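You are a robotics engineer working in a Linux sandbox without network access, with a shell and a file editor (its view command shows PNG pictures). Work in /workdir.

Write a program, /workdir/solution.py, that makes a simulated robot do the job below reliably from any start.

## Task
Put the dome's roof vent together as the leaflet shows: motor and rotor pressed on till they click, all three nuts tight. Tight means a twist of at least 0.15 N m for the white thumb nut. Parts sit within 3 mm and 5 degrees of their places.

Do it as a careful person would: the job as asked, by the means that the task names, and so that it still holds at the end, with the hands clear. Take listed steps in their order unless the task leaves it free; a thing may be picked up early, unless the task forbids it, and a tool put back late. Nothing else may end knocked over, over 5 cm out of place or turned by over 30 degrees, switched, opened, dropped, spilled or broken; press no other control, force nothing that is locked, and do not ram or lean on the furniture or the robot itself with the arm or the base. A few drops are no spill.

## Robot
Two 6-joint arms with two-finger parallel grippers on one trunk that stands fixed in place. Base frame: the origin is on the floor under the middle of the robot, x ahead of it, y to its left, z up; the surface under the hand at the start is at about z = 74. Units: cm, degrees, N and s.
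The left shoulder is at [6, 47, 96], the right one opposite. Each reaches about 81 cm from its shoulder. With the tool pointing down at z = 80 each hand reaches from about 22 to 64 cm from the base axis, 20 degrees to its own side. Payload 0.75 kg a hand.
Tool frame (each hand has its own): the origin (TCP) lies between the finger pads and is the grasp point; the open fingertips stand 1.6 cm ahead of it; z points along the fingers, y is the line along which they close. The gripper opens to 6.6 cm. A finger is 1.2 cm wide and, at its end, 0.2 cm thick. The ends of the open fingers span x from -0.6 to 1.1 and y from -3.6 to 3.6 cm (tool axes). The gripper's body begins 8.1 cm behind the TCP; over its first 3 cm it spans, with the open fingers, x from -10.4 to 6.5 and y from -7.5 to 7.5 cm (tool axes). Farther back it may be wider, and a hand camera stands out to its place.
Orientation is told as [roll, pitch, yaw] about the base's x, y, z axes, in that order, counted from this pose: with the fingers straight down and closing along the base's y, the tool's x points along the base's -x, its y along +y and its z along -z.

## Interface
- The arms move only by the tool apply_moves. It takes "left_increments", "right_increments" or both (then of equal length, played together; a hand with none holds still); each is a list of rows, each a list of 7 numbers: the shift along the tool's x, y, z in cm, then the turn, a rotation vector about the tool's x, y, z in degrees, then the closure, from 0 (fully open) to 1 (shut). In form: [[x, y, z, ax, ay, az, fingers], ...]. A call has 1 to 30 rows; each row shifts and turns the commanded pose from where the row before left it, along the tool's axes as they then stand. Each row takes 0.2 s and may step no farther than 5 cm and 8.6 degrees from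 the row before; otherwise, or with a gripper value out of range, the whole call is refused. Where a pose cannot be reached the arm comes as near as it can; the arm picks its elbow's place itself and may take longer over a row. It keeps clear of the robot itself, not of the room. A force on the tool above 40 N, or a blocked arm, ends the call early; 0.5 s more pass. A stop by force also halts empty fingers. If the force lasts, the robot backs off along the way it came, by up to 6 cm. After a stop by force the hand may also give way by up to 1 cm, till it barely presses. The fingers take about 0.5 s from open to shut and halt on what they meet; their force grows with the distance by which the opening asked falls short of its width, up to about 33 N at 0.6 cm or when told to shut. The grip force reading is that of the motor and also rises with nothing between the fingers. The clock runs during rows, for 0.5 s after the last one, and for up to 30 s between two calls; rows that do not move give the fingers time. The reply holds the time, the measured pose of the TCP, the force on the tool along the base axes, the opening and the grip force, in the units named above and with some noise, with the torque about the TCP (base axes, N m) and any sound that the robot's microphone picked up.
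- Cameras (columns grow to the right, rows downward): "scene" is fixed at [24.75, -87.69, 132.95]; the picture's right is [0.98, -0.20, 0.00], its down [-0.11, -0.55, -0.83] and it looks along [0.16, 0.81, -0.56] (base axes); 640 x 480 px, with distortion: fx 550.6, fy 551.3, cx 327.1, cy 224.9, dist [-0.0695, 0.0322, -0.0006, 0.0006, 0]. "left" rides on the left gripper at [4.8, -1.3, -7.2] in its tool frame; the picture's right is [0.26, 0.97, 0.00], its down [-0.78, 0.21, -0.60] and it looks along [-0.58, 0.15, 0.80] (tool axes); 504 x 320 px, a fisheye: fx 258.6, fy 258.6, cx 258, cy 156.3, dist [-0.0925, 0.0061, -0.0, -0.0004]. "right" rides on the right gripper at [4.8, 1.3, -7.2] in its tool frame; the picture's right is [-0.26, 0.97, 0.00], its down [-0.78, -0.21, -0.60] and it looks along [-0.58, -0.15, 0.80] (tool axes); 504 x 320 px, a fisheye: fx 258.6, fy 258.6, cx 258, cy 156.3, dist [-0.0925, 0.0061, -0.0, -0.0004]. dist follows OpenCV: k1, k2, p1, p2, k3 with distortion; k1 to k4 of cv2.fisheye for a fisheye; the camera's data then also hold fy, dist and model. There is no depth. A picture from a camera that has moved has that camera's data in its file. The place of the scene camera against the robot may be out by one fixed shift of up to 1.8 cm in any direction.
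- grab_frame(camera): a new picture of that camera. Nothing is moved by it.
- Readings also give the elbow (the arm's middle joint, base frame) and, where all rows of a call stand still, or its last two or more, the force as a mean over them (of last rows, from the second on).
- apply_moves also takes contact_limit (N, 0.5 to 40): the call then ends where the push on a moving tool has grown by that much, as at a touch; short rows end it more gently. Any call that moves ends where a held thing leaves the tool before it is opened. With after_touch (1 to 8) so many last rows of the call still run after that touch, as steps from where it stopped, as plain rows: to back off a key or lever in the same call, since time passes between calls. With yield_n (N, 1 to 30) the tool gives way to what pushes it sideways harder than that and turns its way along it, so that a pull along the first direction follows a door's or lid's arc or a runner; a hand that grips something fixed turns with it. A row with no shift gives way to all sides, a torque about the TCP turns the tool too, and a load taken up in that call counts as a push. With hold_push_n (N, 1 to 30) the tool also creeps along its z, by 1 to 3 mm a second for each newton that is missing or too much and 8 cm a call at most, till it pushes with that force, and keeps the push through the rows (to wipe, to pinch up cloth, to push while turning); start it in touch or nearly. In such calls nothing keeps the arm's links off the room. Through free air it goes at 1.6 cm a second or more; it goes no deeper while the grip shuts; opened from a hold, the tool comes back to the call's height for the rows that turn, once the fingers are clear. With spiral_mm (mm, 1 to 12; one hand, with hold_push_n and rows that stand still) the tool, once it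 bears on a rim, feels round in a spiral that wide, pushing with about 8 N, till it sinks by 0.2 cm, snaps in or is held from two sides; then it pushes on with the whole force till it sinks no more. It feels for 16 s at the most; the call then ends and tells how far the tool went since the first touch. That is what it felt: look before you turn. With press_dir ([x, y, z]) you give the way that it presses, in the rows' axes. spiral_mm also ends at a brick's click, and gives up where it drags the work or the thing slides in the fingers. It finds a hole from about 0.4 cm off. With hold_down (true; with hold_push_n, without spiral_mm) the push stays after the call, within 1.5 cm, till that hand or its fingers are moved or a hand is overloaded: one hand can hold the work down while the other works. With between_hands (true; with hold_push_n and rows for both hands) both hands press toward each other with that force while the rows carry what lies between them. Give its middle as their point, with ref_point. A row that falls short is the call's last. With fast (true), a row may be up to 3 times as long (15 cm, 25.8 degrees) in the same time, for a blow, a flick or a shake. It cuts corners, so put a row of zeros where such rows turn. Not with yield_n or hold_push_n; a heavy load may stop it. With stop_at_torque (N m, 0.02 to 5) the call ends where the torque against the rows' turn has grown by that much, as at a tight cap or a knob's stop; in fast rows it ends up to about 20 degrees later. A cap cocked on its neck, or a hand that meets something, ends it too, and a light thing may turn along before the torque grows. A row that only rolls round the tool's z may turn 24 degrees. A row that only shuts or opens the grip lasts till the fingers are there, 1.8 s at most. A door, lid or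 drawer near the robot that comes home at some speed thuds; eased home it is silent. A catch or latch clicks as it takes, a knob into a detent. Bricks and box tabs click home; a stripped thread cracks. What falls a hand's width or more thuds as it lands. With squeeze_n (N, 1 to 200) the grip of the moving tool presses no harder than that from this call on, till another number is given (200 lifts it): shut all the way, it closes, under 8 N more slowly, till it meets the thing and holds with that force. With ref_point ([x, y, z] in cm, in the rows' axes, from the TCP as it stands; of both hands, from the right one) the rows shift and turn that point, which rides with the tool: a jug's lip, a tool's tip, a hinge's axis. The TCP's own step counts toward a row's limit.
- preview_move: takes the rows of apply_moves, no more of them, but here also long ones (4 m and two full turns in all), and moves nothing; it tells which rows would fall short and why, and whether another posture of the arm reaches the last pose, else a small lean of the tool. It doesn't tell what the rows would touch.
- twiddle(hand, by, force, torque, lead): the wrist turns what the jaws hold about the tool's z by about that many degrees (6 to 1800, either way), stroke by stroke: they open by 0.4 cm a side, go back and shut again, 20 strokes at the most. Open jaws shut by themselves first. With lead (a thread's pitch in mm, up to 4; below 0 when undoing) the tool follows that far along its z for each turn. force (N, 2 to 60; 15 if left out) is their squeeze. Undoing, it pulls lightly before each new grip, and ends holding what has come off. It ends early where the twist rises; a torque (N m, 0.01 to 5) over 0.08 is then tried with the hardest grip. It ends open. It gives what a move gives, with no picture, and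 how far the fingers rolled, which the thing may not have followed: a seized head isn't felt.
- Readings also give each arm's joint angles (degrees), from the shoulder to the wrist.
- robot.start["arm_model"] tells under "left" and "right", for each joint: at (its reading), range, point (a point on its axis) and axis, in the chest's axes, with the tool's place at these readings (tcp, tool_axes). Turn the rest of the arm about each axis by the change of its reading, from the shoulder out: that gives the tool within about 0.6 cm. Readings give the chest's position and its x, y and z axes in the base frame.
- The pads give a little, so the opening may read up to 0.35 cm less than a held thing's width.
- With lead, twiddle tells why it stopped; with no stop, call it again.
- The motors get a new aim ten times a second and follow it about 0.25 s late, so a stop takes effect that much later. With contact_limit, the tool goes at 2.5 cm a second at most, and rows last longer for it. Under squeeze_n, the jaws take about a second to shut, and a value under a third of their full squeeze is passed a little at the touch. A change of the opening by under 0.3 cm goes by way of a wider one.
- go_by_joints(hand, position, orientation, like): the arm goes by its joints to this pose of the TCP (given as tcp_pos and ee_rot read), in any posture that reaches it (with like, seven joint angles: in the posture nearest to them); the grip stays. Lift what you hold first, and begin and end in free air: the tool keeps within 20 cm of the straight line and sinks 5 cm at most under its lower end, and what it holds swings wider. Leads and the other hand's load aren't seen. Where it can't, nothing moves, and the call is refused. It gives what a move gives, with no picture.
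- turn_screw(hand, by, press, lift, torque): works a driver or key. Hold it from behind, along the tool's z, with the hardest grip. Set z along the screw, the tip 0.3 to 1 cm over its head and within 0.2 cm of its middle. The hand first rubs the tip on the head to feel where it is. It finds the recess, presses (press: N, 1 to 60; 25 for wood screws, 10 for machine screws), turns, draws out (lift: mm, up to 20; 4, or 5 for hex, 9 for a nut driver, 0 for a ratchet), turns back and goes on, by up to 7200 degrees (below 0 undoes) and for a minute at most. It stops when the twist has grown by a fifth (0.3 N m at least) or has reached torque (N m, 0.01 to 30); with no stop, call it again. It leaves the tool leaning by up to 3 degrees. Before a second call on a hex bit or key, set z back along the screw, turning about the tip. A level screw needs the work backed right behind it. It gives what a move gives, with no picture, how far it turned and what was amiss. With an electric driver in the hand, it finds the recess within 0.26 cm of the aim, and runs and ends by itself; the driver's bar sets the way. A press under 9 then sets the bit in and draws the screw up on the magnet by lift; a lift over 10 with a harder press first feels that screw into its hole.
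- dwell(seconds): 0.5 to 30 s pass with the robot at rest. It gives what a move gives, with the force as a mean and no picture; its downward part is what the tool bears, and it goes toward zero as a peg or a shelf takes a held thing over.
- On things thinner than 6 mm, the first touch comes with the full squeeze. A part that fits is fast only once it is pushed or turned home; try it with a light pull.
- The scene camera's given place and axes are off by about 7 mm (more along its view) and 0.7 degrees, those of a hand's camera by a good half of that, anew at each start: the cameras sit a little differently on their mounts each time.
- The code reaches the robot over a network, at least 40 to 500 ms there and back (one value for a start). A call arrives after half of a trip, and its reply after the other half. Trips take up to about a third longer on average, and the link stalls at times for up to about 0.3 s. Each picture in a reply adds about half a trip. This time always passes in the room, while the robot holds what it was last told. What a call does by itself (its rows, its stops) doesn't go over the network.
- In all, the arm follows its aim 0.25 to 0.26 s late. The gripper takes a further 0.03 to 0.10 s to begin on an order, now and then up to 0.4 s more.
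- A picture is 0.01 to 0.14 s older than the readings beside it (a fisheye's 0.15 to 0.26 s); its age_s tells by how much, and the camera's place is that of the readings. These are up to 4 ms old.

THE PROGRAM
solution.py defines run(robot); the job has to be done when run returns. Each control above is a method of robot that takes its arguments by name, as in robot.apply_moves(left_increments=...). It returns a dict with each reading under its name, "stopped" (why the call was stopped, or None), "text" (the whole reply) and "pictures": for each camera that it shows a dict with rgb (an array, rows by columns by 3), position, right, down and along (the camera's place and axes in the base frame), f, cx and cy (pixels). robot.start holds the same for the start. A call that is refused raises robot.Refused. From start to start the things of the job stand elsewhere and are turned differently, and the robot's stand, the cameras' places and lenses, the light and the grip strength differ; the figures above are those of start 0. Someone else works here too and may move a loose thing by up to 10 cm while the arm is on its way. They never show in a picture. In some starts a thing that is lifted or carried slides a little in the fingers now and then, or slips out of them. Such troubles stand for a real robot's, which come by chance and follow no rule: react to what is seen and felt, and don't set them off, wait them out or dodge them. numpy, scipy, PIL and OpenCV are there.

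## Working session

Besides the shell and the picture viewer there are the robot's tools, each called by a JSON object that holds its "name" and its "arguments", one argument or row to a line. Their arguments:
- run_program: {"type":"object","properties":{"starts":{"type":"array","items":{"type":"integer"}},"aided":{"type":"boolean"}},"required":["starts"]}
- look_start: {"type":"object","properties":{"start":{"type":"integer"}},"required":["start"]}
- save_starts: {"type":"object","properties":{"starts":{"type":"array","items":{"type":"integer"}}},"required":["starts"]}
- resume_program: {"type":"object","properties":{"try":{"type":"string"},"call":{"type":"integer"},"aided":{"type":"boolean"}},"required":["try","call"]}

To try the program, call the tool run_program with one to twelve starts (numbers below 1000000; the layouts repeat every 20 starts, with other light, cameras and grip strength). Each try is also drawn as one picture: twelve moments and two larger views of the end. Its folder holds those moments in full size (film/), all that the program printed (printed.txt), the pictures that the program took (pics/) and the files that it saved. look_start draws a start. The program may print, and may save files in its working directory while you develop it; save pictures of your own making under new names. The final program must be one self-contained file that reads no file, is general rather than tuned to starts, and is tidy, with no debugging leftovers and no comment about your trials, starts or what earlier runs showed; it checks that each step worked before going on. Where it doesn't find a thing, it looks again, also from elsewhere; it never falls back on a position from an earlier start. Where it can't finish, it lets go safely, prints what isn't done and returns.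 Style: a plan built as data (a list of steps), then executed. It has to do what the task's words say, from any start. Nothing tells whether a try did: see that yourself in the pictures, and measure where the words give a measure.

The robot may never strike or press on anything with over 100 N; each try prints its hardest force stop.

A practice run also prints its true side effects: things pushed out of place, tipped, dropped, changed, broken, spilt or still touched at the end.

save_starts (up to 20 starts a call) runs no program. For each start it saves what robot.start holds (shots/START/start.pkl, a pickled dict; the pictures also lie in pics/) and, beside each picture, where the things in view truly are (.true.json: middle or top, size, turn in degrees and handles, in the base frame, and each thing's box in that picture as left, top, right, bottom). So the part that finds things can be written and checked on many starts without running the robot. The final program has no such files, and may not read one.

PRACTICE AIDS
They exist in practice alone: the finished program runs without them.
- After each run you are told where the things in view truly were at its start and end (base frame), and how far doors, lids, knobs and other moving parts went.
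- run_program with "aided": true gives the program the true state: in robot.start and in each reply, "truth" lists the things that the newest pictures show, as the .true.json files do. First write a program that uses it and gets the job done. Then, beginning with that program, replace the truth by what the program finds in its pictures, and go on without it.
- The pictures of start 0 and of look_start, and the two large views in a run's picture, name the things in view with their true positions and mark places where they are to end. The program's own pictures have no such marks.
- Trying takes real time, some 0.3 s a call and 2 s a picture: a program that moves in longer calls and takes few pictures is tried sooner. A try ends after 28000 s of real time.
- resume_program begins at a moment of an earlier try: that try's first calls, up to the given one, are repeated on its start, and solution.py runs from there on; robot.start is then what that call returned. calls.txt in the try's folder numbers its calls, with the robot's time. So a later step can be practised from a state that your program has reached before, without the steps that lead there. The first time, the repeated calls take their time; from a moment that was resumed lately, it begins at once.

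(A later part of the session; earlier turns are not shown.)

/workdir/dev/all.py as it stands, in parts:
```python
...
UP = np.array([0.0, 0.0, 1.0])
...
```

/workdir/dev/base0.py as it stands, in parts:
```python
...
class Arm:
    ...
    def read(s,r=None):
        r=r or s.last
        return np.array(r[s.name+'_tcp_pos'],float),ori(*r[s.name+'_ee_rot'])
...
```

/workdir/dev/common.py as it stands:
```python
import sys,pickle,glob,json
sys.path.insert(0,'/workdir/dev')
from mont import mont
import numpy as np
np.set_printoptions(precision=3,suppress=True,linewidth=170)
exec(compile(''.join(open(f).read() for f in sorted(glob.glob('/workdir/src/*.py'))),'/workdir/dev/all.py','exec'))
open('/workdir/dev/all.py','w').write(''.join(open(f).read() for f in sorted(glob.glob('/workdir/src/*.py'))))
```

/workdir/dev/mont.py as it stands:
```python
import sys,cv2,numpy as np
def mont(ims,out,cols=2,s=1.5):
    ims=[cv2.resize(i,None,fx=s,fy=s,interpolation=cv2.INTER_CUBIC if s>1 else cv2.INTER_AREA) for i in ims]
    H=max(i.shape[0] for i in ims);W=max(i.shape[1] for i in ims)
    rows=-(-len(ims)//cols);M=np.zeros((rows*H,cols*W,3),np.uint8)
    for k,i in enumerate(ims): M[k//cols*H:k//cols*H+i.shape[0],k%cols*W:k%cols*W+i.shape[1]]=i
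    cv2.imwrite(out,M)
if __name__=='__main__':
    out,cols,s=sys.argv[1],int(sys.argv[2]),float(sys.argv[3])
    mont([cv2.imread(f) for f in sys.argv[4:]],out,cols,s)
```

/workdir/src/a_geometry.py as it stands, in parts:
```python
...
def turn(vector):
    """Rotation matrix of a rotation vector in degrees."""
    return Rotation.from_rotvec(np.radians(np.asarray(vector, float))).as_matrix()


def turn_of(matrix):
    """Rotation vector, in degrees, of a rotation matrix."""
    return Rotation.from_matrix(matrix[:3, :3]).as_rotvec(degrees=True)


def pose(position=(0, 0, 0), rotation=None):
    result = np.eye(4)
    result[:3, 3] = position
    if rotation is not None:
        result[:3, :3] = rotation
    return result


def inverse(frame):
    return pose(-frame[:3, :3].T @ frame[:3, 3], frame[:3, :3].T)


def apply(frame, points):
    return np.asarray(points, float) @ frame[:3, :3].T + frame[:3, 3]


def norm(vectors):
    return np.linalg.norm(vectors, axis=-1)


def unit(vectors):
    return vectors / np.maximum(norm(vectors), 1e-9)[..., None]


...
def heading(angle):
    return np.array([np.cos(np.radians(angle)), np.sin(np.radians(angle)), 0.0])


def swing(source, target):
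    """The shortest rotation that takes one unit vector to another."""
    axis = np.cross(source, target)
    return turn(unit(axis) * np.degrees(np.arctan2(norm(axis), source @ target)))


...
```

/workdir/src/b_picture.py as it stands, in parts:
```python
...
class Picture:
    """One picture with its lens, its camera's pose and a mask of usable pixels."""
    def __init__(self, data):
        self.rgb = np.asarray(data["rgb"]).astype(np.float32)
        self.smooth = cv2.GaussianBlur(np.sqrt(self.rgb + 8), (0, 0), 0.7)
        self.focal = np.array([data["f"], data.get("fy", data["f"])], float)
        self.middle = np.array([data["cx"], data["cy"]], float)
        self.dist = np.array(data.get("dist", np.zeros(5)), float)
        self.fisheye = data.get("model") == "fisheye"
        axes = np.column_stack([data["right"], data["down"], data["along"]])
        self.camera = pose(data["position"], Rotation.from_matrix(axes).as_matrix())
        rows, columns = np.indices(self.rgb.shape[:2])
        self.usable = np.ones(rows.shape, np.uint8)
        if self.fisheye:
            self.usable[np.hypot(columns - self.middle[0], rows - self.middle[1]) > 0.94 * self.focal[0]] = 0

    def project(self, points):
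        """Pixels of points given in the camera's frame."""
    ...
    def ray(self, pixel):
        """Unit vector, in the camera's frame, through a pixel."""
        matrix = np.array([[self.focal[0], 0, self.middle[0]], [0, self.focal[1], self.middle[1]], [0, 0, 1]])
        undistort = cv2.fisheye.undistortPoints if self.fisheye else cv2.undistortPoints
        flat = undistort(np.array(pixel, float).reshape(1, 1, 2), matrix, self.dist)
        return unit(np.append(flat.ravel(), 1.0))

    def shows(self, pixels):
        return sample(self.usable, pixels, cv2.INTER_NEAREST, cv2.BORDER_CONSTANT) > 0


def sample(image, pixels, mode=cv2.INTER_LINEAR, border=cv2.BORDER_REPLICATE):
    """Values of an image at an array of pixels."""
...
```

```bash
cd /workdir; python3 - <<'E'
s=open('src/b_picture.py').read()
s=s.replace("cv2.GaussianBlur(np.sqrt(self.rgb + 8), (0, 0), 0.7)","cv2.GaussianBlur(self.rgb, (0, 0), 0.6)").replace("0.94 * self.focal[0]","0.985 * self.focal[0]")
open('src/b_picture.py','w').write(s)
E
cat > src/c_fit.py <<'E'
# ---------------------------------------------------------------- outlines and their fit to pictures

class Shape:
    """The edges of a part made of upright round pieces, and the solids that hide them.

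    An edge's shade is +1 where it is lighter on its left (inside, for a ring), -1 where
    it is darker there and 0 where that depends on the light.
    """

    def __init__(self):
        self.edges, self.solids = [], []

    def ring(self, radius, z, shade=0, side=0, at=(0, 0), count=48, name=""):
        """A level circle; side +1 keeps the half that faces the camera, -1 the other."""
        angles = (np.arange(count) + 0.5) * 2 * np.pi / count
        outward = np.column_stack([np.cos(angles), np.sin(angles), np.zeros(count)])
        points = outward * radius + [at[0], at[1], z]
        tangents = np.cross(UP, outward)

        def trace(eye):
            facing = np.sum(outward * (eye - points), 1)
            return points, tangents, facing * side >= 0
        self.edges.append((trace, shade, name))
        return self

    def wall(self, radius, low, high, shade=0, at=(0, 0), count=5, name=""):
        """The two upright borders of a cylinder."""
        heights = np.tile(np.linspace(low, high, count), 2)
        hands = np.repeat([1.0, -1.0], count)

        def trace(eye):
            towards = eye[:2] - at[:2]
            angles = np.arctan2(towards[1], towards[0]) + hands * np.arccos(radius / max(norm(towards), radius))
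            points = np.column_stack([at[0] + radius * np.cos(angles), at[1] + radius * np.sin(angles), heights])
            return points, hands[:, None] * UP, np.full(2 * count, norm(towards) > radius + 0.15 * (eye[2] - high))
        self.edges.append((trace, shade, name))
        return self

    def line(self, start, end, shade=0, count=5, name=""):
        start, end = np.array(start, float), np.array(end, float)
        points = start + ((np.arange(count) + 0.5) / count)[:, None] * (end - start)
        tangents = np.tile(unit(end - start), (count, 1))
        self.edges.append((lambda eye: (points, tangents, np.ones(count, bool)), shade, name))
        return self

    def solid(self, inner, outer, low, high, at=(0, 0)):
        self.solids.append((np.array(at[:2], float), inner, outer, low, high))
        return self

    def hides(self, points, eye, margin=-0.04):
        """Which points lie behind the solids, these grown by margin."""
        hidden = np.zeros(len(points), bool)
        way = eye - points
        rise = np.where(np.abs(way[:, 2]) < 1e-6, 1e-6, way[:, 2])
        for at, inner, outer, low, high in self.solids:
            ends = np.sort([(low - margin - points[:, 2]) / rise, (high + margin - points[:, 2]) / rise], 0).clip(0, 1)
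            offset = points[:, :2] - at
            closest = (-np.sum(offset * way[:, :2], 1) / np.maximum(np.sum(way[:, :2] ** 2, 1), 1e-9)).clip(*ends)
            least, first, last = (norm(offset + way[:, :2] * part[:, None]) for part in (closest, *ends))
            hidden |= (ends[1] > ends[0]) & (least < outer + margin) & (np.maximum(first, last) > inner - margin)
        return hidden

    def outline(self, eye):
        """Points, tangents, shades, names and visibility of the edges as seen from eye."""
        traces = [trace(eye) for trace, _, _ in self.edges]
        points, tangents, shown = (np.concatenate(column) for column in zip(*traces))
        sizes = [len(trace[0]) for trace in traces]
        shades = np.repeat([edge[1] for edge in self.edges], sizes)
        names = np.repeat([edge[2] for edge in self.edges], sizes)
        return points, tangents, shades, names, shown & ~self.hides(points, eye)


class Sight:
    """A shape in one picture; poses are given in a frame in which the camera stands at `camera`."""

    def __init__(self, picture, shape, camera=None, covers=()):
        self.picture, self.shape, self.covers = picture, shape, covers
        self.camera = picture.camera if camera is None else camera

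    def trace(self, place):
        """The visible edge points of the shape standing at place."""
        to_camera = inverse(self.camera) @ place
        eye = inverse(to_camera)[:3, 3]
        points, tangents, shades, names, shown = self.shape.outline(eye)
        for shape, other in self.covers:
            across = inverse(other) @ place
            shown &= ~shape.hides(apply(across, points), apply(across, eye), 0.12)
        pixels = self.picture.project(apply(to_camera, points))
        along = unit(self.picture.project(apply(to_camera, points + 0.01 * tangents)) - pixels)
        keep = np.flatnonzero(shown & self.picture.shows(pixels))
        left = np.column_stack([along[:, 1], -along[:, 0]])
        return Trace(to_camera, keep, points[keep], pixels[keep], left[keep], shades[keep], names[keep])

    def match(self, trace, reach):
        """For each traced point, the offset in pixels of the likeliest edge within reach, and its weight."""
        steps = np.arange(-reach - 1, reach + 1.01, 0.5)
        spots = trace.pixels[:, None] + steps[:, None] * trace.left[:, None]
        along = trace.left[:, None, ::-1] * [1, -1]
        values = sum(sample(self.picture.smooth, spots + shift * along) for shift in (-1.0, 0.0, 1.0)) / 3
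        slope = values[:, 2:] - values[:, :-2]
        size = edge_size(slope, trace.shades[:, None]) * self.picture.shows(spots[:, 1:-1])
        before, here, after = size[:, :-2], size[:, 1:-1], size[:, 2:]
        contrast = here / (values[:, 2:-2].mean(2) + 25) * ((here >= before) & (here > after))
        best = np.argmax(np.sqrt(contrast) * np.exp(-0.5 * (steps[2:-2] / (0.7 * reach)) ** 2), 1)
        rows = np.arange(len(best))
        a, b, c = before[rows, best], here[rows, best], after[rows, best]
        offsets = steps[2:-2][best] + np.clip(0.25 * (c - a) / np.maximum(2 * b - a - c, 1e-6), -0.25, 0.25)
        return offsets, np.clip((contrast[rows, best] - 0.015) / 0.06, 0, 1)


class Trace:
    def __init__(self, to_camera, index, points, pixels, left, shades, names):
        self.to_camera, self.index, self.points, self.pixels = to_camera, index, points, pixels
        self.left, self.shades, self.names = left, shades, names


def edge_size(slope, shades):
    """Size of a colour slope, or zero where it runs against the expected shade."""
    return np.sqrt(np.mean(slope ** 2, -1)) * (slope.mean(-1) * shades >= 0)


class Fit:
    """The pose at which shapes' edges lie on those of their pictures.

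    spread holds the pose's likely error around `expected` (cm along and degrees about its own
    axes). score is the share of the visible edge points that were found.
    """

    def __init__(self, sights, start, spread, reaches=(6, 4, 3, 2, 2), expected=None):
        self.place = start
        expected = start if expected is None else expected
        stiffness = 1 / np.asarray(spread, float) ** 2
        for reach in reaches:
            slopes, offsets, weights, _ = self.measure(sights, reach)
            drift = inverse(expected) @ self.place
            drift = np.concatenate([drift[:3, 3], turn_of(drift)])
            step = np.zeros(6)
            for width in np.array([0.8, 0.5, 0.35, 0.3]) * reach:
                trust = weights / (1 + ((offsets - slopes @ step) / width) ** 2) ** 2
                normal = slopes.T @ (slopes * trust[:, None]) + np.diag(stiffness)
                step = np.linalg.solve(normal, slopes.T @ (trust * offsets) - stiffness * drift)
            self.place = self.place @ pose(step[:3], turn(step[3:]))
        _, offsets, weights, self.names = self.measure(sights, 3)
        self.found = np.minimum(2 * weights, 1) * np.exp(-0.5 * (offsets / 0.9) ** 2)
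        self.count = len(offsets)
        self.score = float(self.found.sum() / max(self.count, 15))
        self.error = np.sqrt(np.diag(np.linalg.inv(normal)))

    def measure(self, sights, reach):
        columns = []
        for sight in sights:
            trace = sight.trace(self.place)
            moves = [np.broadcast_to(axis, trace.points.shape) for axis in np.eye(3)]
            moves += [np.radians(np.cross(axis, trace.points)) for axis in np.eye(3)]
            moved = sight.picture.project(apply(trace.to_camera, trace.points + 0.01 * np.array(moves)))
            slopes = np.sum((moved - trace.pixels) * trace.left, 2).T / 0.01
            columns.append((slopes, *sight.match(trace, reach), trace.names))
        return [np.concatenate(column) for column in zip(*columns)]

    def share(self, name):
        """Share of the visible points of the named edges that were found."""
        chosen = self.names == name
        return float(self.found[chosen].sum() / max(chosen.sum(), 3))


def sweep(sight, place, reach, blur=1.2):
    """Slides the outline over the picture by up to reach pixels; gives the best score and pose."""
    trace = sight.trace(place)
    if len(trace.points) < 8:
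        return 0.0, place
    thin = slice(None, None, len(trace.points) // 160 + 1)
    steps = np.arange(-reach, reach + 0.1, 2.0)
    shifts = np.stack(np.meshgrid(steps, steps), -1).reshape(-1, 2)
    spots = trace.pixels[thin] + shifts[:, None]
    image = cv2.GaussianBlur(sight.picture.rgb, (0, 0), blur)
    ahead, behind = (sample(image, spots + way * trace.left[thin]) for way in (1.5, -1.5))
    contrast = edge_size(ahead - behind, trace.shades[thin]) / ((ahead + behind).mean(2) / 2 + 25)
    shown = sight.picture.shows(spots)
    scores = np.sum(np.minimum(contrast / 0.2, 1) * shown, 1) / np.maximum(shown.sum(1), 0.8 * shown.shape[1])
    best = np.argmax(scores)
    middle = trace.pixels.mean(0)
    slide = swing(sight.picture.ray(middle), sight.picture.ray(middle + shifts[best]))
    centre = apply(trace.to_camera, trace.points.mean(0))
    return float(scores[best]), pose(sight.camera[:3, :3] @ (slide @ centre - centre)) @ place


E
cat > dev/dims.py <<'E'
from common import *
def draw(sight,place,s=3,box=None,img=None,gamma=1):
    im=cv2.resize((255*(sight.picture.rgb[:,:,::-1]/255)**gamma).astype(np.uint8),None,fx=s,fy=s,interpolation=cv2.INTER_CUBIC) if img is None else img
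    tr=sight.trace(place);o,w=sight.match(tr,3)
    for p,oo,ww in zip(tr.pixels,o,w):
        cv2.circle(im,tuple(np.round(((p+.5)*s-.5)*16).astype(int)),16,(0,255,0) if abs(oo)<1 and ww>.2 else (0,0,255),-1,cv2.LINE_AA,4)
    if box and len(tr.pixels):
        c=((tr.pixels.min(0)+tr.pixels.max(0))/2*s);im=cv2.getRectSubPix(im,(int(box[0]*s),int(box[1]*s)),tuple(np.round(c)+.5))
    return im
def bundle(make,d,free,pics,places,spread,iters=(4,3,2,2,2,2),covers=None,sig=0.3,exp=None):
    """dims + poses"""
    d0=dict(d);exp=exp or list(places)
    for reach in iters:
        n=len(free);N=np.eye(n)/sig**2;b=-np.array([d[k]-d0[k] for k in free])/sig**2;keep=[]
        shapes=[make({**d,k:d[k]+.01}) for k in free];sh=make(d);sc=[]
        for i,P in enumerate(pics):
            S=Sight(P,sh,covers=covers[i] if covers else ())
            f=Fit([S],places[i],spread,(reach,),expected=exp[i]);places[i]=f.place;sc.append(f.score)
            J,o,w,_=f.measure([S],reach);tr=S.trace(f.place);eye=inverse(tr.to_camera)[:3,3]
            D=np.array([np.sum((P.project(apply(tr.to_camera,s2.outline(eye)[0][tr.index]))-tr.pixels)*tr.left,1)/.01 for s2 in shapes]).T
            w=w/(1+(o/(.5*reach))**2)**2
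            A=J.T@(J*w[:,None])+np.diag(1/np.array(spread,float)**2);B=J.T@(D*w[:,None])
            dr=inverse(exp[i])@f.place;dr=np.r_[dr[:3,3],turn_of(dr)]
            N+=D.T@(D*w[:,None])-B.T@np.linalg.solve(A,B);b+=D.T@(w*o)-B.T@np.linalg.solve(A,J.T@(w*o)-dr/np.array(spread,float)**2)
        x=np.linalg.solve(N,b)
        for k,v in zip(free,x): d[k]+=v
    print({k:(round(float(d[k]),3),round(float(e),3)) for k,e in zip(free,np.sqrt(np.diag(np.linalg.inv(N))))},np.round(sc,2))
    return d
def darkmask(P):
    m=(cv2.GaussianBlur(P.rgb.max(2),(0,0),1.5)<48).astype(np.uint8)
    n,l=cv2.connectedComponents(m);m=np.isin(l,[k for k in np.unique(l[-1]) if k])
    P.usable[cv2.dilate(m.astype(np.uint8),np.ones((9,9)))>0]=0
    return P
E
cat > dev/t2.py <<'E'
from dims import *
L=pickle.load(open('/workdir/runs/004_start0/log.pkl','rb'))+pickle.load(open('/workdir/runs/003_start0/log.pkl','rb'))
pics=[darkmask(Picture(list(r['pictures'].values())[0])) for r in L if r['tag']=='housing']
def make(d):
    s=Shape().ring(8.2,d['fz'],1,count=96).ring(d['ri'],d['rz'],-1,count=72).ring(d['ro'],d['rz'],1,count=72)
    s.ring(d['co'],d['cz'],1,count=36).ring(d['ci'],d['cz'],-1,count=24)
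    s.solid(d['ri'],d['ro'],0,d['rz']).solid(d['ri'],d['lo'],d['lz']-.3,d['lz']).solid(d['ci'],d['co'],0,d['cz'])
    if d.get('more'): s.ring(d['lo'],d['lz'],1,side=1)
    for a in (0,120,240):
        at=heading(a)*d['pr']
        if d.get('more'):
            s.wall(d['pw'],1,d['pz']-.2,0,at=at,count=10).ring(d['pw'],d['pz'],1,at=at,count=14).wall(d['sr'],d['pz']+.2,7.2,0,at=at,count=3)
            for sg in (1,-1):
                s.line(heading(a)*2.3+sg*d['sw']*heading(a+90)+UP*d['sz'],heading(a)*4.4+sg*d['sw']*heading(a+90)+UP*d['sz'],-sg,count=5)
        s.solid(0,d['pw'],0,d['pz'],at).solid(0,d['sr'],0,7.5,at)
    return s
d=dict(fz=.3,ri=4.8,ro=5.1,rz=4.,co=2.,ci=1.7,cz=1.5,lo=5.6,lz=3.3,pr=7.,pw=.65,pz=6.2,sr=.25,sw=.2,sz=.7)
H=pose([48.2,-14.2,74])
fl=Shape().ring(8.2,.3,1,count=96).solid(0,5.3,0,4)
places=[]
for P in pics:
    S=Sight(P,fl);sc,p=max((sweep(S,pose([0,0,dz])@H,40) for dz in (-1,0,1,2)),key=lambda a:a[0])
    f=Fit([S],p,[2,2,2,3,3,.1],(8,6,4,3,2,2));places.append(f.place);print(round(f.score,2),f.place[:3,3]-H[:3,3],turn_of(f.place))
if __name__=='__main__':
  d=bundle(make,d,['ri','ro','rz','co','ci','cz'],pics,places,[2,2,2,5,5,.1],(8,8,6,6,4,4,3,3,2,2))
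  d['more']=1
  for i,P in enumerate(pics):
    places[i]=max((Fit([Sight(P,make(d))],places[i]@pose(rotation=turn([0,0,a])),[2,2,2,5,5,5],(4,3,2)) for a in (-6,-3,0,3,6)),key=lambda f:f.score).place
  d=bundle(make,d,[k for k in d if k not in('fz','more')],pics,places,[2,2,2,5,5,5],(5,4,4,4,3,3,3,2,2,2,2))
  for p in places: print(p[:3,3]-H[:3,3],turn_of(p))
  mont([draw(Sight(pics[i],make(d)),places[i],2.5,(240,230)) for i in (0,2,6,7,9,13)],'/workdir/pics/b.png',3,1)
  pickle.dump(places,open('hplaces.pkl','wb'))
E
cd dev; time python3 t2.py
```

```text
0.93 [ 0.254 -1.372  0.039] [-2.632 -0.914 -0.   ]
0.98 [ 0.162 -0.99  -0.098] [-2.591 -0.739  0.   ]
0.86 [ 0.061 -0.846 -0.002] [-2.344 -0.465  0.   ]
0.95 [ 0.029 -0.65   0.08 ] [-2.157 -0.696  0.   ]
0.94 [ 0.368 -1.002 -0.203] [-2.855 -0.645 -0.   ]
0.99 [-0.013 -0.591 -0.325] [-1.822 -0.309 -0.   ]
0.99 [-0.271  0.022 -0.471] [-1.25   0.317 -0.   ]
0.97 [-0.311  0.278 -0.512] [-0.964  0.348  0.   ]
0.88 [0.505 0.183 0.379] [-0.677 -1.123 -0.   ]
0.97 [-0.775  0.233 -0.7  ] [-1.079  1.002  0.   ]
0.93 [-0.231 -1.487 -0.197] [-0.943  0.083  0.   ]
0.84 [ 0.058 -0.752 -0.156] [-1.838 -0.181 -0.   ]
0.9 [-0.048 -0.609 -0.034] [-1.718 -0.731  0.   ]
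0.83 [ 0.262 -0.153  0.136] [-1.279 -0.819  0.   ]
{'ri': (4.775, 0.005), 'ro': (5.031, 0.005), 'rz': (3.79, 0.012), 'co': (2.015, 0.005), 'ci': (1.63, 0.008), 'cz': (1.252, 0.014)} [0.92 0.87 0.89 0.86 0.84 0.88 0.82 0.88 0.89 0.86 0.9  0.87 0.82 0.89]
{'ri': (4.775, 0.004), 'ro': (5.03, 0.005), 'rz': (3.79, 0.011), 'co': (2.014, 0.005), 'ci': (1.622, 0.008), 'cz': (1.255, 0.014), 'lo': (5.611, 0.013), 'lz': (2.999, 0.026), 'pr': (6.802, 0.006), 'pw': (0.675, 0.004), 'pz': (5.84, 0.015), 'sr': (0.24, 0.009), 'sw': (0.306, 0.006), 'sz': (0.25, 0.02)} [0.86 0.83 0.84 0.85 0.83 0.84 0.79 0.82 0.85 0.83 0.88 0.84 0.8  0.82]
[ 0.253 -1.365  0.038] [-2.967 -0.898 -0.869]
[ 0.16  -0.993 -0.096] [-2.615 -0.69  -0.226]
[ 0.056 -0.851 -0.02 ] [-2.514 -0.751 -0.435]
[ 0.024 -0.65   0.06 ] [-2.381 -0.911 -0.666]
[ 0.368 -1.008 -0.208] [-2.745 -0.665 -0.326]
[-0.011 -0.593 -0.319] [-2.007 -0.23   0.096]
[-0.265  0.022 -0.486] [-1.261  0.312  0.918]
[-0.297  0.29  -0.522] [-0.97   0.241  0.891]
[0.536 0.176 0.379] [-0.613 -1.437  0.391]
[-0.767  0.239 -0.707] [-1.084  1.038  1.58 ]
[-0.257 -1.409 -0.215] [-3.194 -0.511 -1.596]
[ 0.007 -0.712 -0.152] [-2.533 -0.751 -0.208]
[-0.051 -0.6   -0.078] [-2.228 -0.78  -0.081]
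[ 0.278 -0.158  0.138] [-1.232 -1.157 -1.071]
real	0m7.692s
user	0m7.603s
sys	0m0.292s
```

View /workdir/pics/b.png

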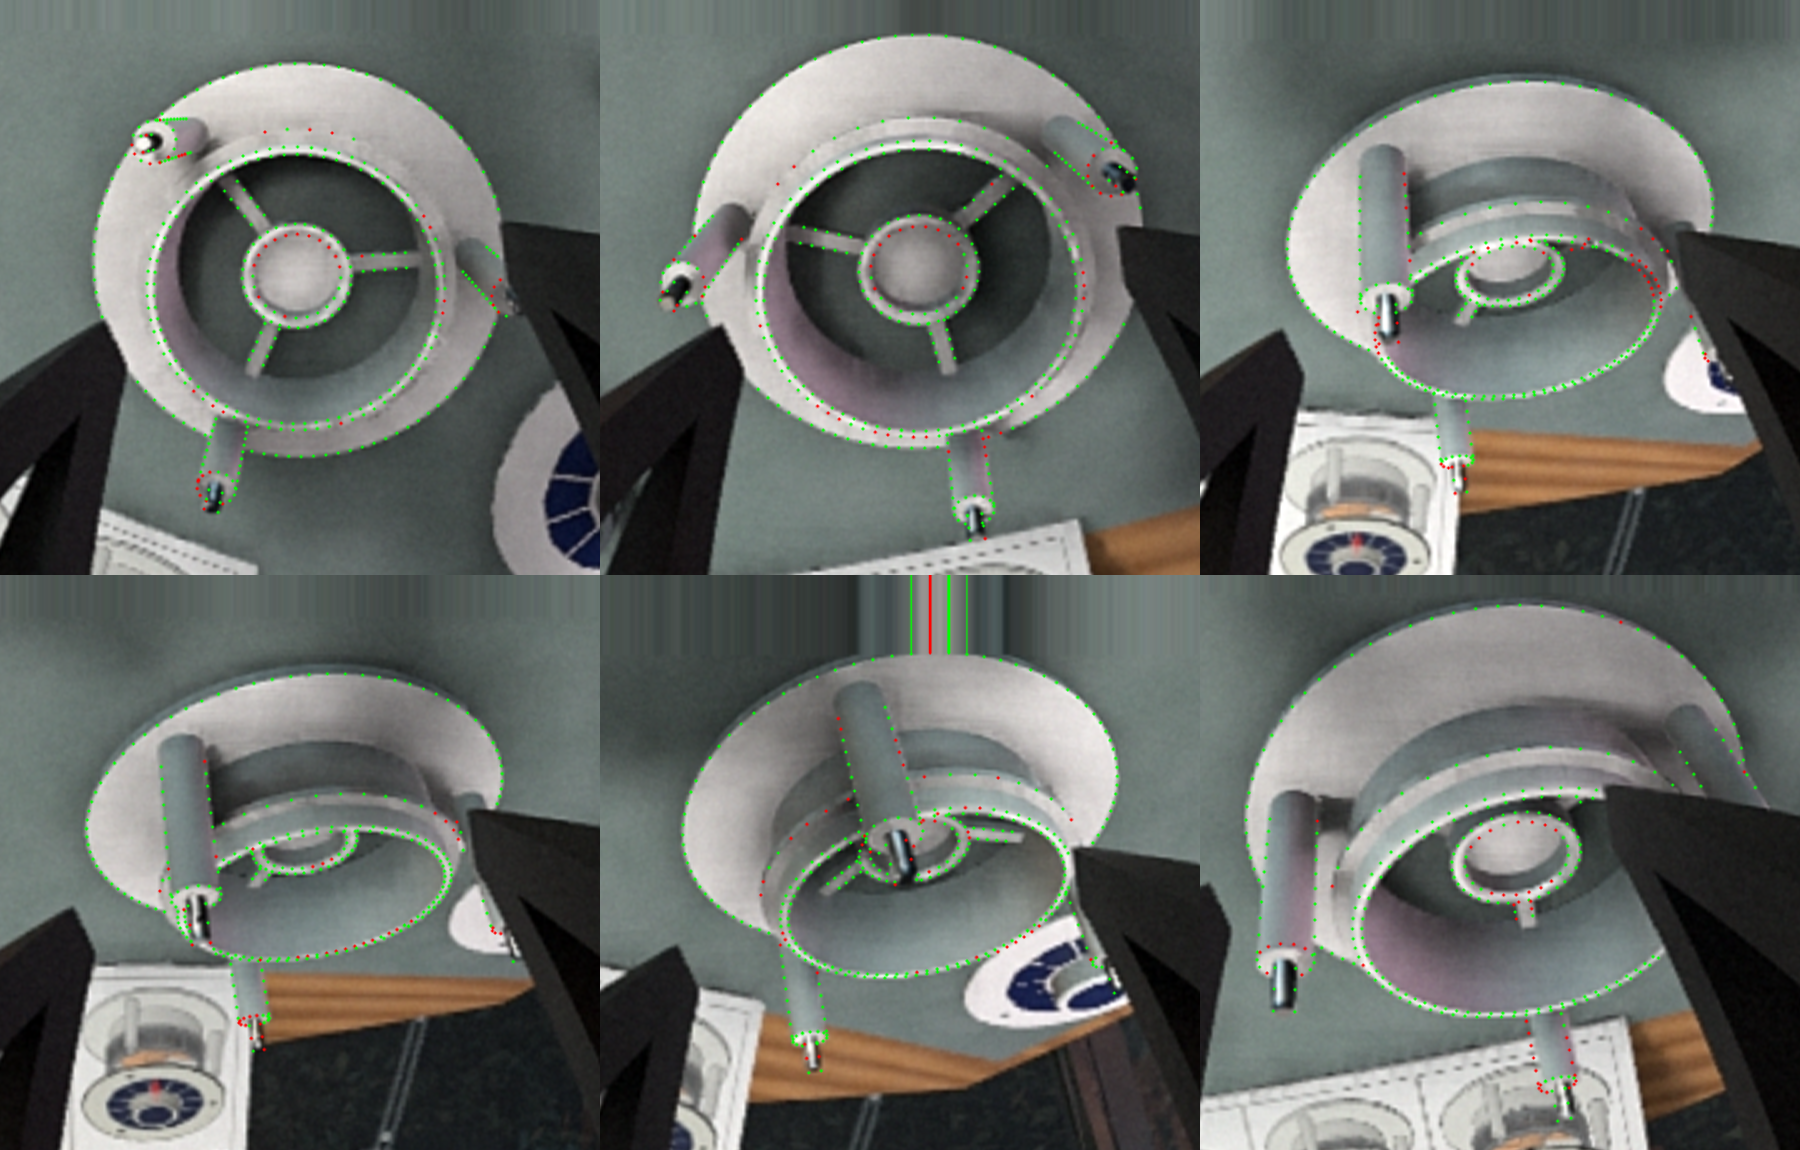

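```bash
cd /workdir/dev; cat > t3.py <<'E'
from dims import *
L=pickle.load(open('/workdir/runs/004_start0/log.pkl','rb'))+pickle.load(open('/workdir/runs/003_start0/log.pkl','rb'))
def get(tag,dm=True): return [(darkmask if dm else (lambda x:x))(Picture(list(r['pictures'].values())[0])) for r in L if r['tag']==tag]
def init(pics,sh,H,rs=2,reach=40):
    places=[]
    for i,P in enumerate(pics):
        h=H[i] if isinstance(H,list) else H
        S=Sight(P,sh);sc,p=max((sweep(S,pose([0,0,dz])@h,reach) for dz in (-1,0,1)),key=lambda a:a[0])
        f=Fit([S],p,[2,2,1,rs,rs,.1],(6,4,3,2,2));places.append(f.place);print(round(f.score,2),f.place[:3,3]-h[:3,3],turn_of(f.place))
    return places
out=[]
pics=get('hood')
def hood(d):
    s=Shape().ring(8.2,.4,1,count=96).ring(d['kb'],d['kz'],-1).ring(d['kr'],d['kz'],1,side=-1).solid(0,d['kr'],0,d['kz'])
    s.ring(d['kn'],d['kz'],1,side=1).ring(d['ci'],.4,1,side=1)
    for k in range(12):
        a=30*k+d['ph']
        s.line(heading(a)*d['co']-heading(a+90)*1.2+UP*d['cz'],heading(a)*d['co']+heading(a+90)*1.2+UP*d['cz'],-1,count=4)
    for a in (0,120,240): s.ring(d['hr'],.4,-1,at=heading(a)*d['pr'],count=10)
    return s
d=dict(kb=1.9,kz=2.,kr=2.4,kn=2.4,ci=2.7,ph=0,co=5.6,cz=.4,hr=.33,pr=6.8)
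places=init(pics,Shape().ring(8.2,.4,1,count=96),pose([50.7,5.8,74]))
for ph in (0,15):
  d['ph']=ph
  fs=[max((Fit([Sight(P,hood(d))],places[i]@pose(rotation=turn([0,0,a])),[2,2,2,5,5,5],(4,3,2)) for a in (-6,-3,0,3,6)),key=lambda f:f.score) for i,P in enumerate(pics)]
  pl=[f.place for f in fs]
  dd=bundle(hood,dict(d),list(d),pics,pl,[2,2,2,5,5,5],(5,4,4,4,3,3,3,2,2,2,2))
  out+=[draw(Sight(pics[i],hood(dd)),pl[i],2,(220,200)) for i in (3,)]
tiltR=turn([-1.7,-.5,0])
pics=get('motor',False)
def motor(d):
    return Shape().ring(1.6,d['top'],0,side=-1).ring(d['rn'],d['top'],0,side=1).ring(1.6,d['b1'],0,side=1).ring(1.6,d['b0'],0,side=1).ring(1.6,0.05,0,side=1).wall(1.6,.3,2).wall(d['sr'],2.6,3.3,count=3).solid(0,1.6,0,d['top'])
d=dict(top=2.3,rn=1.55,b1=1.7,b0=.7,sr=.15)
places=init(pics,Shape().ring(1.6,2.3),pose([29.8,-17.8,74],tiltR),.3,24)
d=bundle(motor,d,list(d),pics,places,[2,2,1,.5,.5,.1],(3,3,3,2,2,2,2))
out+=[draw(Sight(pics[i],motor(d)),places[i],5,(88,80),gamma=.6) for i in (2,3)]
pics=get('nut')
def nut(d): return Shape().ring(1.22,1.7,1).ring(d['h'],1.7,-1,count=16).ring(1.22,d['z0'],0,side=1).solid(0,1.22,d['z0'],1.7)
d=dict(h=.3,z0=.7)
places=init(pics,nut(d),[pose([28.7,-9,74],tiltR)]*4+[pose([29.5,3.2,74])]*2,.5,30)
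d=bundle(nut,d,list(d),pics,places,[2,2,1,1,1,.1],(3,3,3,2,2,2,2))
out+=[draw(Sight(pics[i],nut(d)),places[i],8,(55,50)) for i in (3,)]
pics=get('rotor')
def rotor(d):
    s=Shape().ring(d['hr'],2.,0,count=32).solid(0,d['hr'],0,2)
    for k in range(5):
        a=72*k;r,t=heading(a),heading(a+90)
        A,B=r*d['r']-t*d['w']+UP*d['za'],r*d['r']+t*d['w']+UP*d['zb']
        C,D=r*2-t*d['w0']+UP*d['zc'],r*2+t*d['w0']+UP*d['zd']
        s.line(A,B,0,6).line(C,A,0,5).line(B,D,0,5)
    return s
d=dict(hr=1.1,r=4.2,w=1.5,za=.6,zb=.6,w0=.9,zc=.6,zd=.6)
places=[]
for P in pics:
    S=Sight(P,rotor(d));sc,p=max((sweep(S,pose([36.7,-31.1,74],tiltR@turn([0,0,a])),24) for a in range(0,72,4)),key=lambda a:a[0]);places.append(p)
d=bundle(rotor,d,list(d),pics,places,[2,2,.2,1,1,5],(5,5,4,4,3,3,3,2,2,2,2),sig=1)
for p in places: print(p[:3,3],turn_of(p))
out+=[draw(Sight(pics[i],rotor(d)),places[i],3,(146,133)) for i in (2,3)]
pics=get('screen',False)
def screen(d): return Shape().ring(5.6,2.8,-1,side=-1,count=96).ring(d['ri'],2.8,1,side=1,count=96).ring(5.6,d['z0'],-1,side=1,count=96).ring(d['ri0'],d['z0'],1,side=-1,count=96).solid(d['ri'],5.6,0,2.8)
d=dict(ri=5.2,ri0=5.2,z0=0)
places=init(pics,screen(d),[pose([51.8,-35.2,74],tiltR),pose([48.7,-43.5,74],tiltR),pose([51.8,-35.2,74],tiltR)])
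d=bundle(screen,d,list(d),pics,places,[2,2,1,3,3,.1],(3,3,3,2,2,2,2))
out+=[draw(Sight(pics[i],screen(d)),places[i],2,(220,200),gamma=.6) for i in (2,)]
mont(out,'/workdir/pics/b.png',4,1)
E
python3 t3.py
```

```text
0.99 [ 0.217 -1.388  0.477] [-2.41 -2.67 -0.  ]
0.99 [ 0.027 -1.31   0.318] [-2.378 -2.608 -0.   ]
0.99 [ 0.169 -1.705  0.308] [-2.746 -2.475  0.   ]
0.98 [-0.18  -1.127  0.948] [-3.102 -2.632  0.   ]
0.97 [-0.66  -1.352  1.571] [-4.159 -1.32   0.   ]
0.99 [ 0.19  -1.671  0.416] [-2.729 -2.6    0.001]
0.99 [-0.164 -1.388  0.308] [-2.65  -2.695 -0.   ]
{'kb': (2.074, 0.005), 'kz': (2.027, 0.015), 'kr': (2.638, 0.008), 'kn': (2.738, 0.008), 'ci': (2.609, 0.024), 'ph': (0.001, 0.277), 'co': (5.501, 0.009), 'cz': (0.446, 0.016), 'hr': (0.338, 0.006), 'pr': (6.806, 0.01)} [0.87 0.85 0.83 0.83 0.72 0.87 0.83]
{'kb': (2.074, 0.005), 'kz': (2.023, 0.014), 'kr': (2.638, 0.008), 'kn': (2.74, 0.008), 'ci': (2.6, 0.024), 'ph': (15.009, 0.25), 'co': (5.464, 0.007), 'cz': (0.46, 0.014), 'hr': (0.338, 0.006), 'pr': (6.806, 0.01)} [0.9  0.9  0.88 0.86 0.73 0.91 0.88]
0.98 [ 0.423 -1.33  -1.009] [-1.701 -0.501  0.   ]
0.99 [ 0.445 -0.899 -1.332] [-1.704 -0.503  0.   ]
0.88 [ 0.399 -0.225 -1.433] [-1.689 -0.502  0.   ]
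0.84 [-0.346  0.122 -0.802] [-1.66  -0.464 -0.   ]
0.93 [ 0.347 -0.501 -1.21 ] [-1.69  -0.523  0.   ]
0.84 [ 0.324 -0.413 -1.252] [-1.699 -0.504  0.   ]
{'top': (2.599, 0.052), 'rn': (1.596, 0.012), 'b1': (1.998, 0.043), 'b0': (1.137, 0.04), 'sr': (0.165, 0.015)} [0.93 0.78 0.79 0.82 0.76 0.69]
0.97 [ 0.379 -0.979  0.084] [-1.693 -0.497 -0.   ]
0.85 [ 0.247 -0.887 -0.159] [-1.618 -0.593  0.002]
0.85 [ 0.067 -0.485 -0.233] [-1.734 -0.617  0.002]
0.85 [ 0.086  0.073 -0.097] [-1.634 -0.664  0.003]
0.8 [-0.863 -1.758  0.646] [-0.029 -0.052 -0.   ]
0.79 [-0.904 -1.776  0.472] [-0.1   -0.104  0.   ]
{'h': (0.31, 0.006), 'z0': (0.849, 0.03)} [0.96 0.88 0.9  0.95 0.86 0.84]
{'hr': (1.105, 0.011), 'r': (3.956, 0.03), 'w': (1.634, 0.017), 'za': (0.387, 0.057), 'zb': (1.073, 0.052), 'w0': (1.141, 0.016), 'zc': (0.345, 0.078), 'zd': (0.994, 0.074)} [0.91 0.9  0.88 0.77]
[ 36.749 -32.264  74.304] [-2.377  0.612 54.378]
[ 36.562 -32.079  73.971] [-2.228  1.026 54.524]
[ 36.352 -31.751  73.666] [-1.82   0.702 54.688]
[ 36.251 -31.55   73.654] [-1.793  0.722 54.822]
0.61 [ 0.415 -1.012 -1.301] [-0.321 -1.974  0.029]
0.61 [ 0.425 -0.575 -0.898] [-6.566 -1.208 -0.018]
0.25 [1.282 3.272 4.179] [-2.793 -1.097  0.005]Traceback (most recent call last):
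  File "/workdir/dev/t3.py", line 62, in <module>
    places=init(pics,screen(d),[pose([51.8,-35.2,74],tiltR),pose([48.7,-43.5,74],tiltR),pose([51.8,-35.2,74],tiltR)])
  File "/workdir/dev/t3.py", line 7, in init
    h=H[i] if isinstance(H,list) else H
      ~^^^
IndexError: list index out of range
```

View /workdir/pics/b.png

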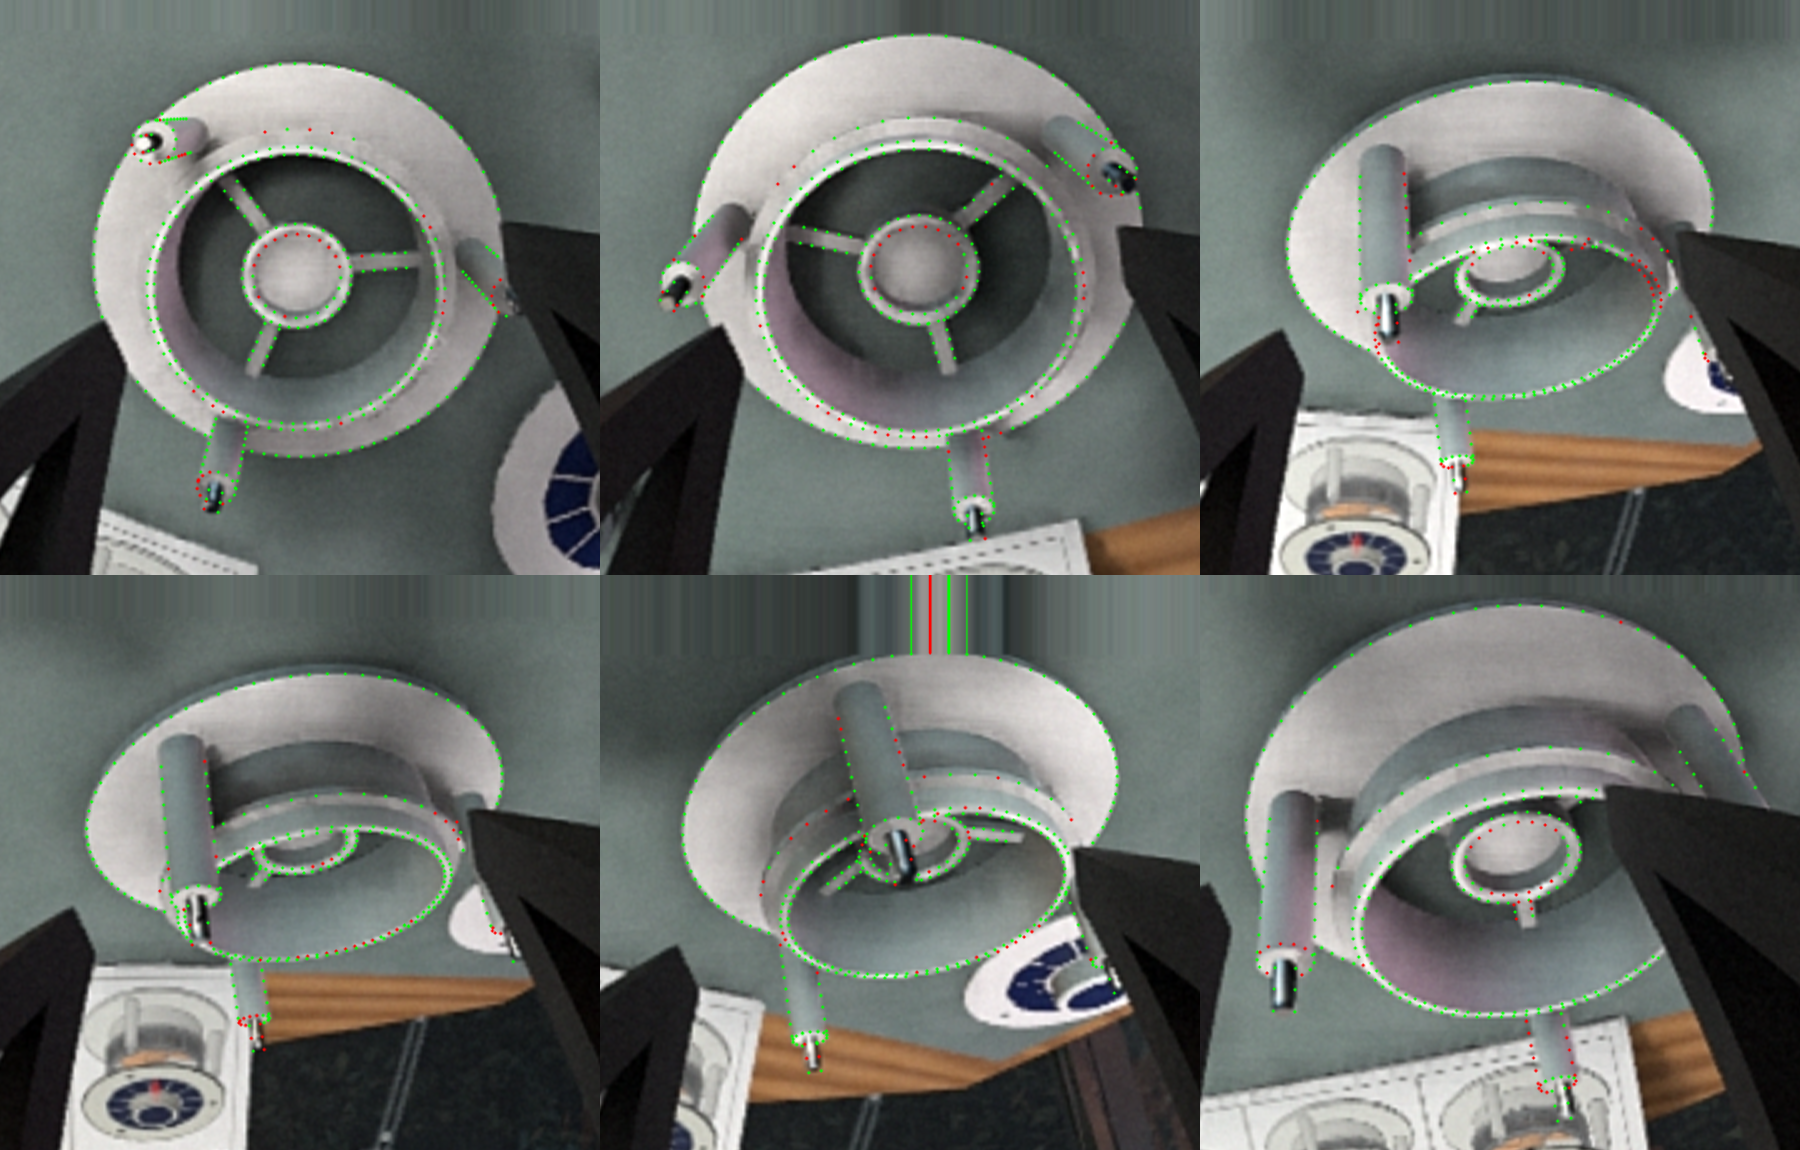

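```bash
cd /workdir/dev; cat > t4.py <<'E'
from dims import *
src=open('t3.py').read()
exec(src[:src.index("out=[]")]);out=[]
exec(src[src.index("def rotor"):src.index("d=dict(hr=1.1")])
s2=open('t2.py').read();exec(s2[s2.index('def make'):s2.index('d=dict')])
HS=make(dict(fz=.3,ri=4.775,ro=5.03,rz=3.8,co=2.01,ci=1.62,cz=1.25,lo=5.6,lz=3.0,pr=6.8,pw=.675,pz=5.82,sr=.25,sw=.3,sz=.28,more=1))
H=pose([48.2,-14.2,74])
def anchor(pics):
    o=[]
    for P in pics:
        u=P.usable.copy();darkmask(P)
        S=Sight(P,HS);h=H@pose(rotation=turn([-1.7,-.5,0]));sc,p=sweep(S,h,30);f=Fit([S],p,[1,1,1,2,2,2]);P.usable=u
        print('anchor',round(f.score,2),f.count,f.place[:3,3]-H[:3,3],turn_of(f.place),f.error)
        if f.score>.55 and f.count>100: P.camera=H@inverse(f.place)@P.camera;o.append(P)
    return o
def run(pics,mk,d,Hs,seed,yaw=.1):
    places=[]
    for P,h in zip(pics,Hs):
        S=Sight(P,seed or mk(d));places.append(Fit([S],sweep(S,h,6)[1],[.3,.3,.05,.3,.3,yaw],expected=h).place)
    d=bundle(mk,d,list(d),pics,places,[.3,.3,.05,.3,.3,yaw],(4,3,3,3,2,2,2,2),exp=Hs[:len(pics)],sig=.5)
    for p,h in zip(places,Hs): print(p[:3,3]-h[:3,3])
    return places
pics=anchor(get('motor',False))
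def motor(d):
    r=d['r']
    return Shape().ring(r,d['top'],0,side=-1).ring(d['rn'],d['top'],0,side=1).ring(r,d['b1'],0,side=1).ring(r,d['b0'],0,side=1).ring(r,d['z0'],0,side=1).wall(r,.3,2).wall(d['sr'],2.6,3.3,count=3).solid(0,r,0,d['top'])
d=dict(r=1.5,top=2.3,rn=1.5,b1=1.7,b0=.9,sr=.15,z0=0)
pl=run(pics,motor,d,[pose([29.8,-17.8,74])]*9,None)
out+=[draw(Sight(pics[i],motor(d)),pl[i],5,(80,80),gamma=.6) for i in (2,3)]
pics=anchor(get('nut')[:4])
def nut(d): return Shape().ring(d['r'],d['top'],1).ring(d['h'],d['top'],-1,count=16).ring(d['r'],d['z0'],0,side=1).solid(0,d['r'],d['z0'],d['top'])
d=dict(h=.3,z0=.8,r=1.22,top=1.7)
pl=run(pics,nut,d,[pose([28.7,-9,74])]*9,None)
out+=[draw(Sight(pics[i],nut(d)),pl[i],8,(50,50)) for i in (-1,)]
pics=anchor(get('rotor'))
d=dict(hr=1.1,r=3.96,w=1.63,za=.4,zb=1.07,w0=1.14,zc=.35,zd=1.)
pl=run(pics,rotor,d,[pose([36.7,-31.1,74],turn([0,0,54]))]*9,None,3)
out+=[draw(Sight(pics[i],rotor(d)),pl[i],2.7,(146,146)) for i in (-1,)]
allp=get('screen',False);pics=anchor(allp)
def screen(d): return Shape().ring(d['r'],2.8,-1,side=-1,count=96).ring(d['ri'],2.8,1,side=1,count=96).ring(d['r0'],0,-1,side=1,count=96).ring(d['ri0'],0,1,side=-1,count=96).solid(5.2,5.3,0,2.8)
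d=dict(r=5.5,r0=5.5,ri=5.1,ri0=5.1)
pl=run(pics,screen,d,[pose([48.7,-43.5,74]) if allp.index(P) in (1,2) else pose([51.8,-35.2,74]) for P in pics],None)
out+=[draw(Sight(pics[i],screen(d)),pl[i],2,(200,200),gamma=.6) for i in (-2,-1)]
mont(out,'/workdir/pics/b.png',3,1)
E
python3 t4.py
```

```text
anchor 0.86 164 [ 0.427 -1.116  0.623] [-2.959 -1.601  0.214] [0.041 0.022 0.046 0.256 0.315 0.566]
anchor 0.86 218 [ 0.239 -0.846  0.187] [-2.19  -1.053 -0.227] [0.055 0.03  0.043 0.244 0.252 0.613]
anchor 0.78 234 [-0.052 -0.362 -0.189] [-1.578 -0.416  0.852] [0.089 0.056 0.052 0.272 0.264 0.514]
anchor 0.75 214 [-0.478  0.639 -0.601] [-0.692  0.204  0.661] [0.134 0.108 0.06  0.28  0.278 0.684]
anchor 0.85 261 [-0.104 -0.296  0.022] [-1.792 -0.745  0.642] [0.1   0.018 0.048 0.21  0.243 0.266]
anchor 0.8 245 [-0.183 -0.176 -0.052] [-1.636 -0.584  0.698] [0.104 0.019 0.046 0.21  0.235 0.287]
{'r': (1.486, 0.016), 'top': (2.183, 0.133), 'rn': (1.483, 0.018), 'b1': (1.589, 0.145), 'b0': (0.771, 0.155), 'sr': (0.172, 0.016), 'z0': (-0.286, 0.167)} [0.94 0.79 0.77 0.8  0.77 0.7 ]
[ 0.045  0.001 -0.001]
[ 0.051 -0.211 -0.013]
[-0.068  0.027  0.019]
[ 0.009 -0.297 -0.016]
[-0.081  0.002  0.004]
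[-0.036 -0.055  0.001]
anchor 0.79 175 [ 0.426 -0.958  0.906] [-2.416 -1.669 -0.075] [0.051 0.032 0.049 0.248 0.394 0.479]
anchor 0.68 155 [ 0.358 -0.765  0.628] [-2.291 -1.406  0.2  ] [0.073 0.034 0.055 0.255 0.434 0.739]
anchor 0.81 207 [ 0.264 -0.319  0.46 ] [-1.242 -1.203 -0.049] [0.072 0.022 0.034 0.226 0.277 0.36 ]
anchor 0.73 192 [0.323 0.443 0.58 ] [-0.293 -1.146  0.651] [0.198 0.049 0.066 0.344 0.306 0.437]
{'h': (0.315, 0.009), 'z0': (0.487, 0.188), 'r': (1.244, 0.017), 'top': (1.381, 0.171)} [0.96 0.87 0.9  0.97]
[-0.027 -0.04  -0.003]
[-0.054 -0.018 -0.007]
[-0.134 -0.147  0.005]
[-0.137 -0.098 -0.001]
anchor 0.77 151 [-0.182 -1.133 -0.312] [-3.013 -0.404  0.179] [0.063 0.043 0.071 0.286 0.387 0.263]
anchor 0.83 208 [-0.219 -0.836 -0.578] [-2.579 -0.258  0.577] [0.05  0.044 0.043 0.273 0.219 0.172]
anchor 0.84 189 [-0.395 -0.403 -0.703] [-1.943  0.221  0.857] [0.115 0.073 0.075 0.329 0.272 0.219]
anchor 0.6 12 [-0.331 -0.145 -0.678] [-1.588 -0.413  0.055] [0.653 0.553 0.465 1.806 1.824 1.907]
{'hr': (1.086, 0.008), 'r': (3.909, 0.016), 'w': (1.611, 0.015), 'za': (0.398, 0.063), 'zb': (1.067, 0.06), 'w0': (1.142, 0.017), 'zc': (0.331, 0.097), 'zd': (0.967, 0.091)} [0.92 0.91 0.88]
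[0.186 0.019 0.005]
[-0.124 -0.033  0.011]
[-0.331 -0.111 -0.021]
anchor 0.86 172 [-0.159 -0.921 -0.882] [-2.495  0.3    0.147] [0.028 0.067 0.073 0.316 0.41  0.323]
anchor 0.87 117 [-0.333 -0.437 -0.87 ] [-2.249  0.732  0.429] [0.05  0.072 0.066 0.343 0.414 0.356]
anchor 0.87 147 [-0.414  0.051 -0.592] [-1.057  0.278  0.871] [0.049 0.087 0.061 0.264 0.436 0.314]
anchor 0.9 74 [-0.485 -0.384 -0.852] [-1.642  0.387  0.676] [0.07  0.108 0.094 0.579 0.675 0.49 ]
{'r': (5.349, 0.016), 'r0': (5.358, 0.026), 'ri': (5.044, 0.033), 'ri0': (5.098, 0.014)} [0.61 0.6  0.73]
[-0.053 -0.057  0.044]
[-0.084  0.222 -0.062]
[-0.237  0.229 -0.055]
```

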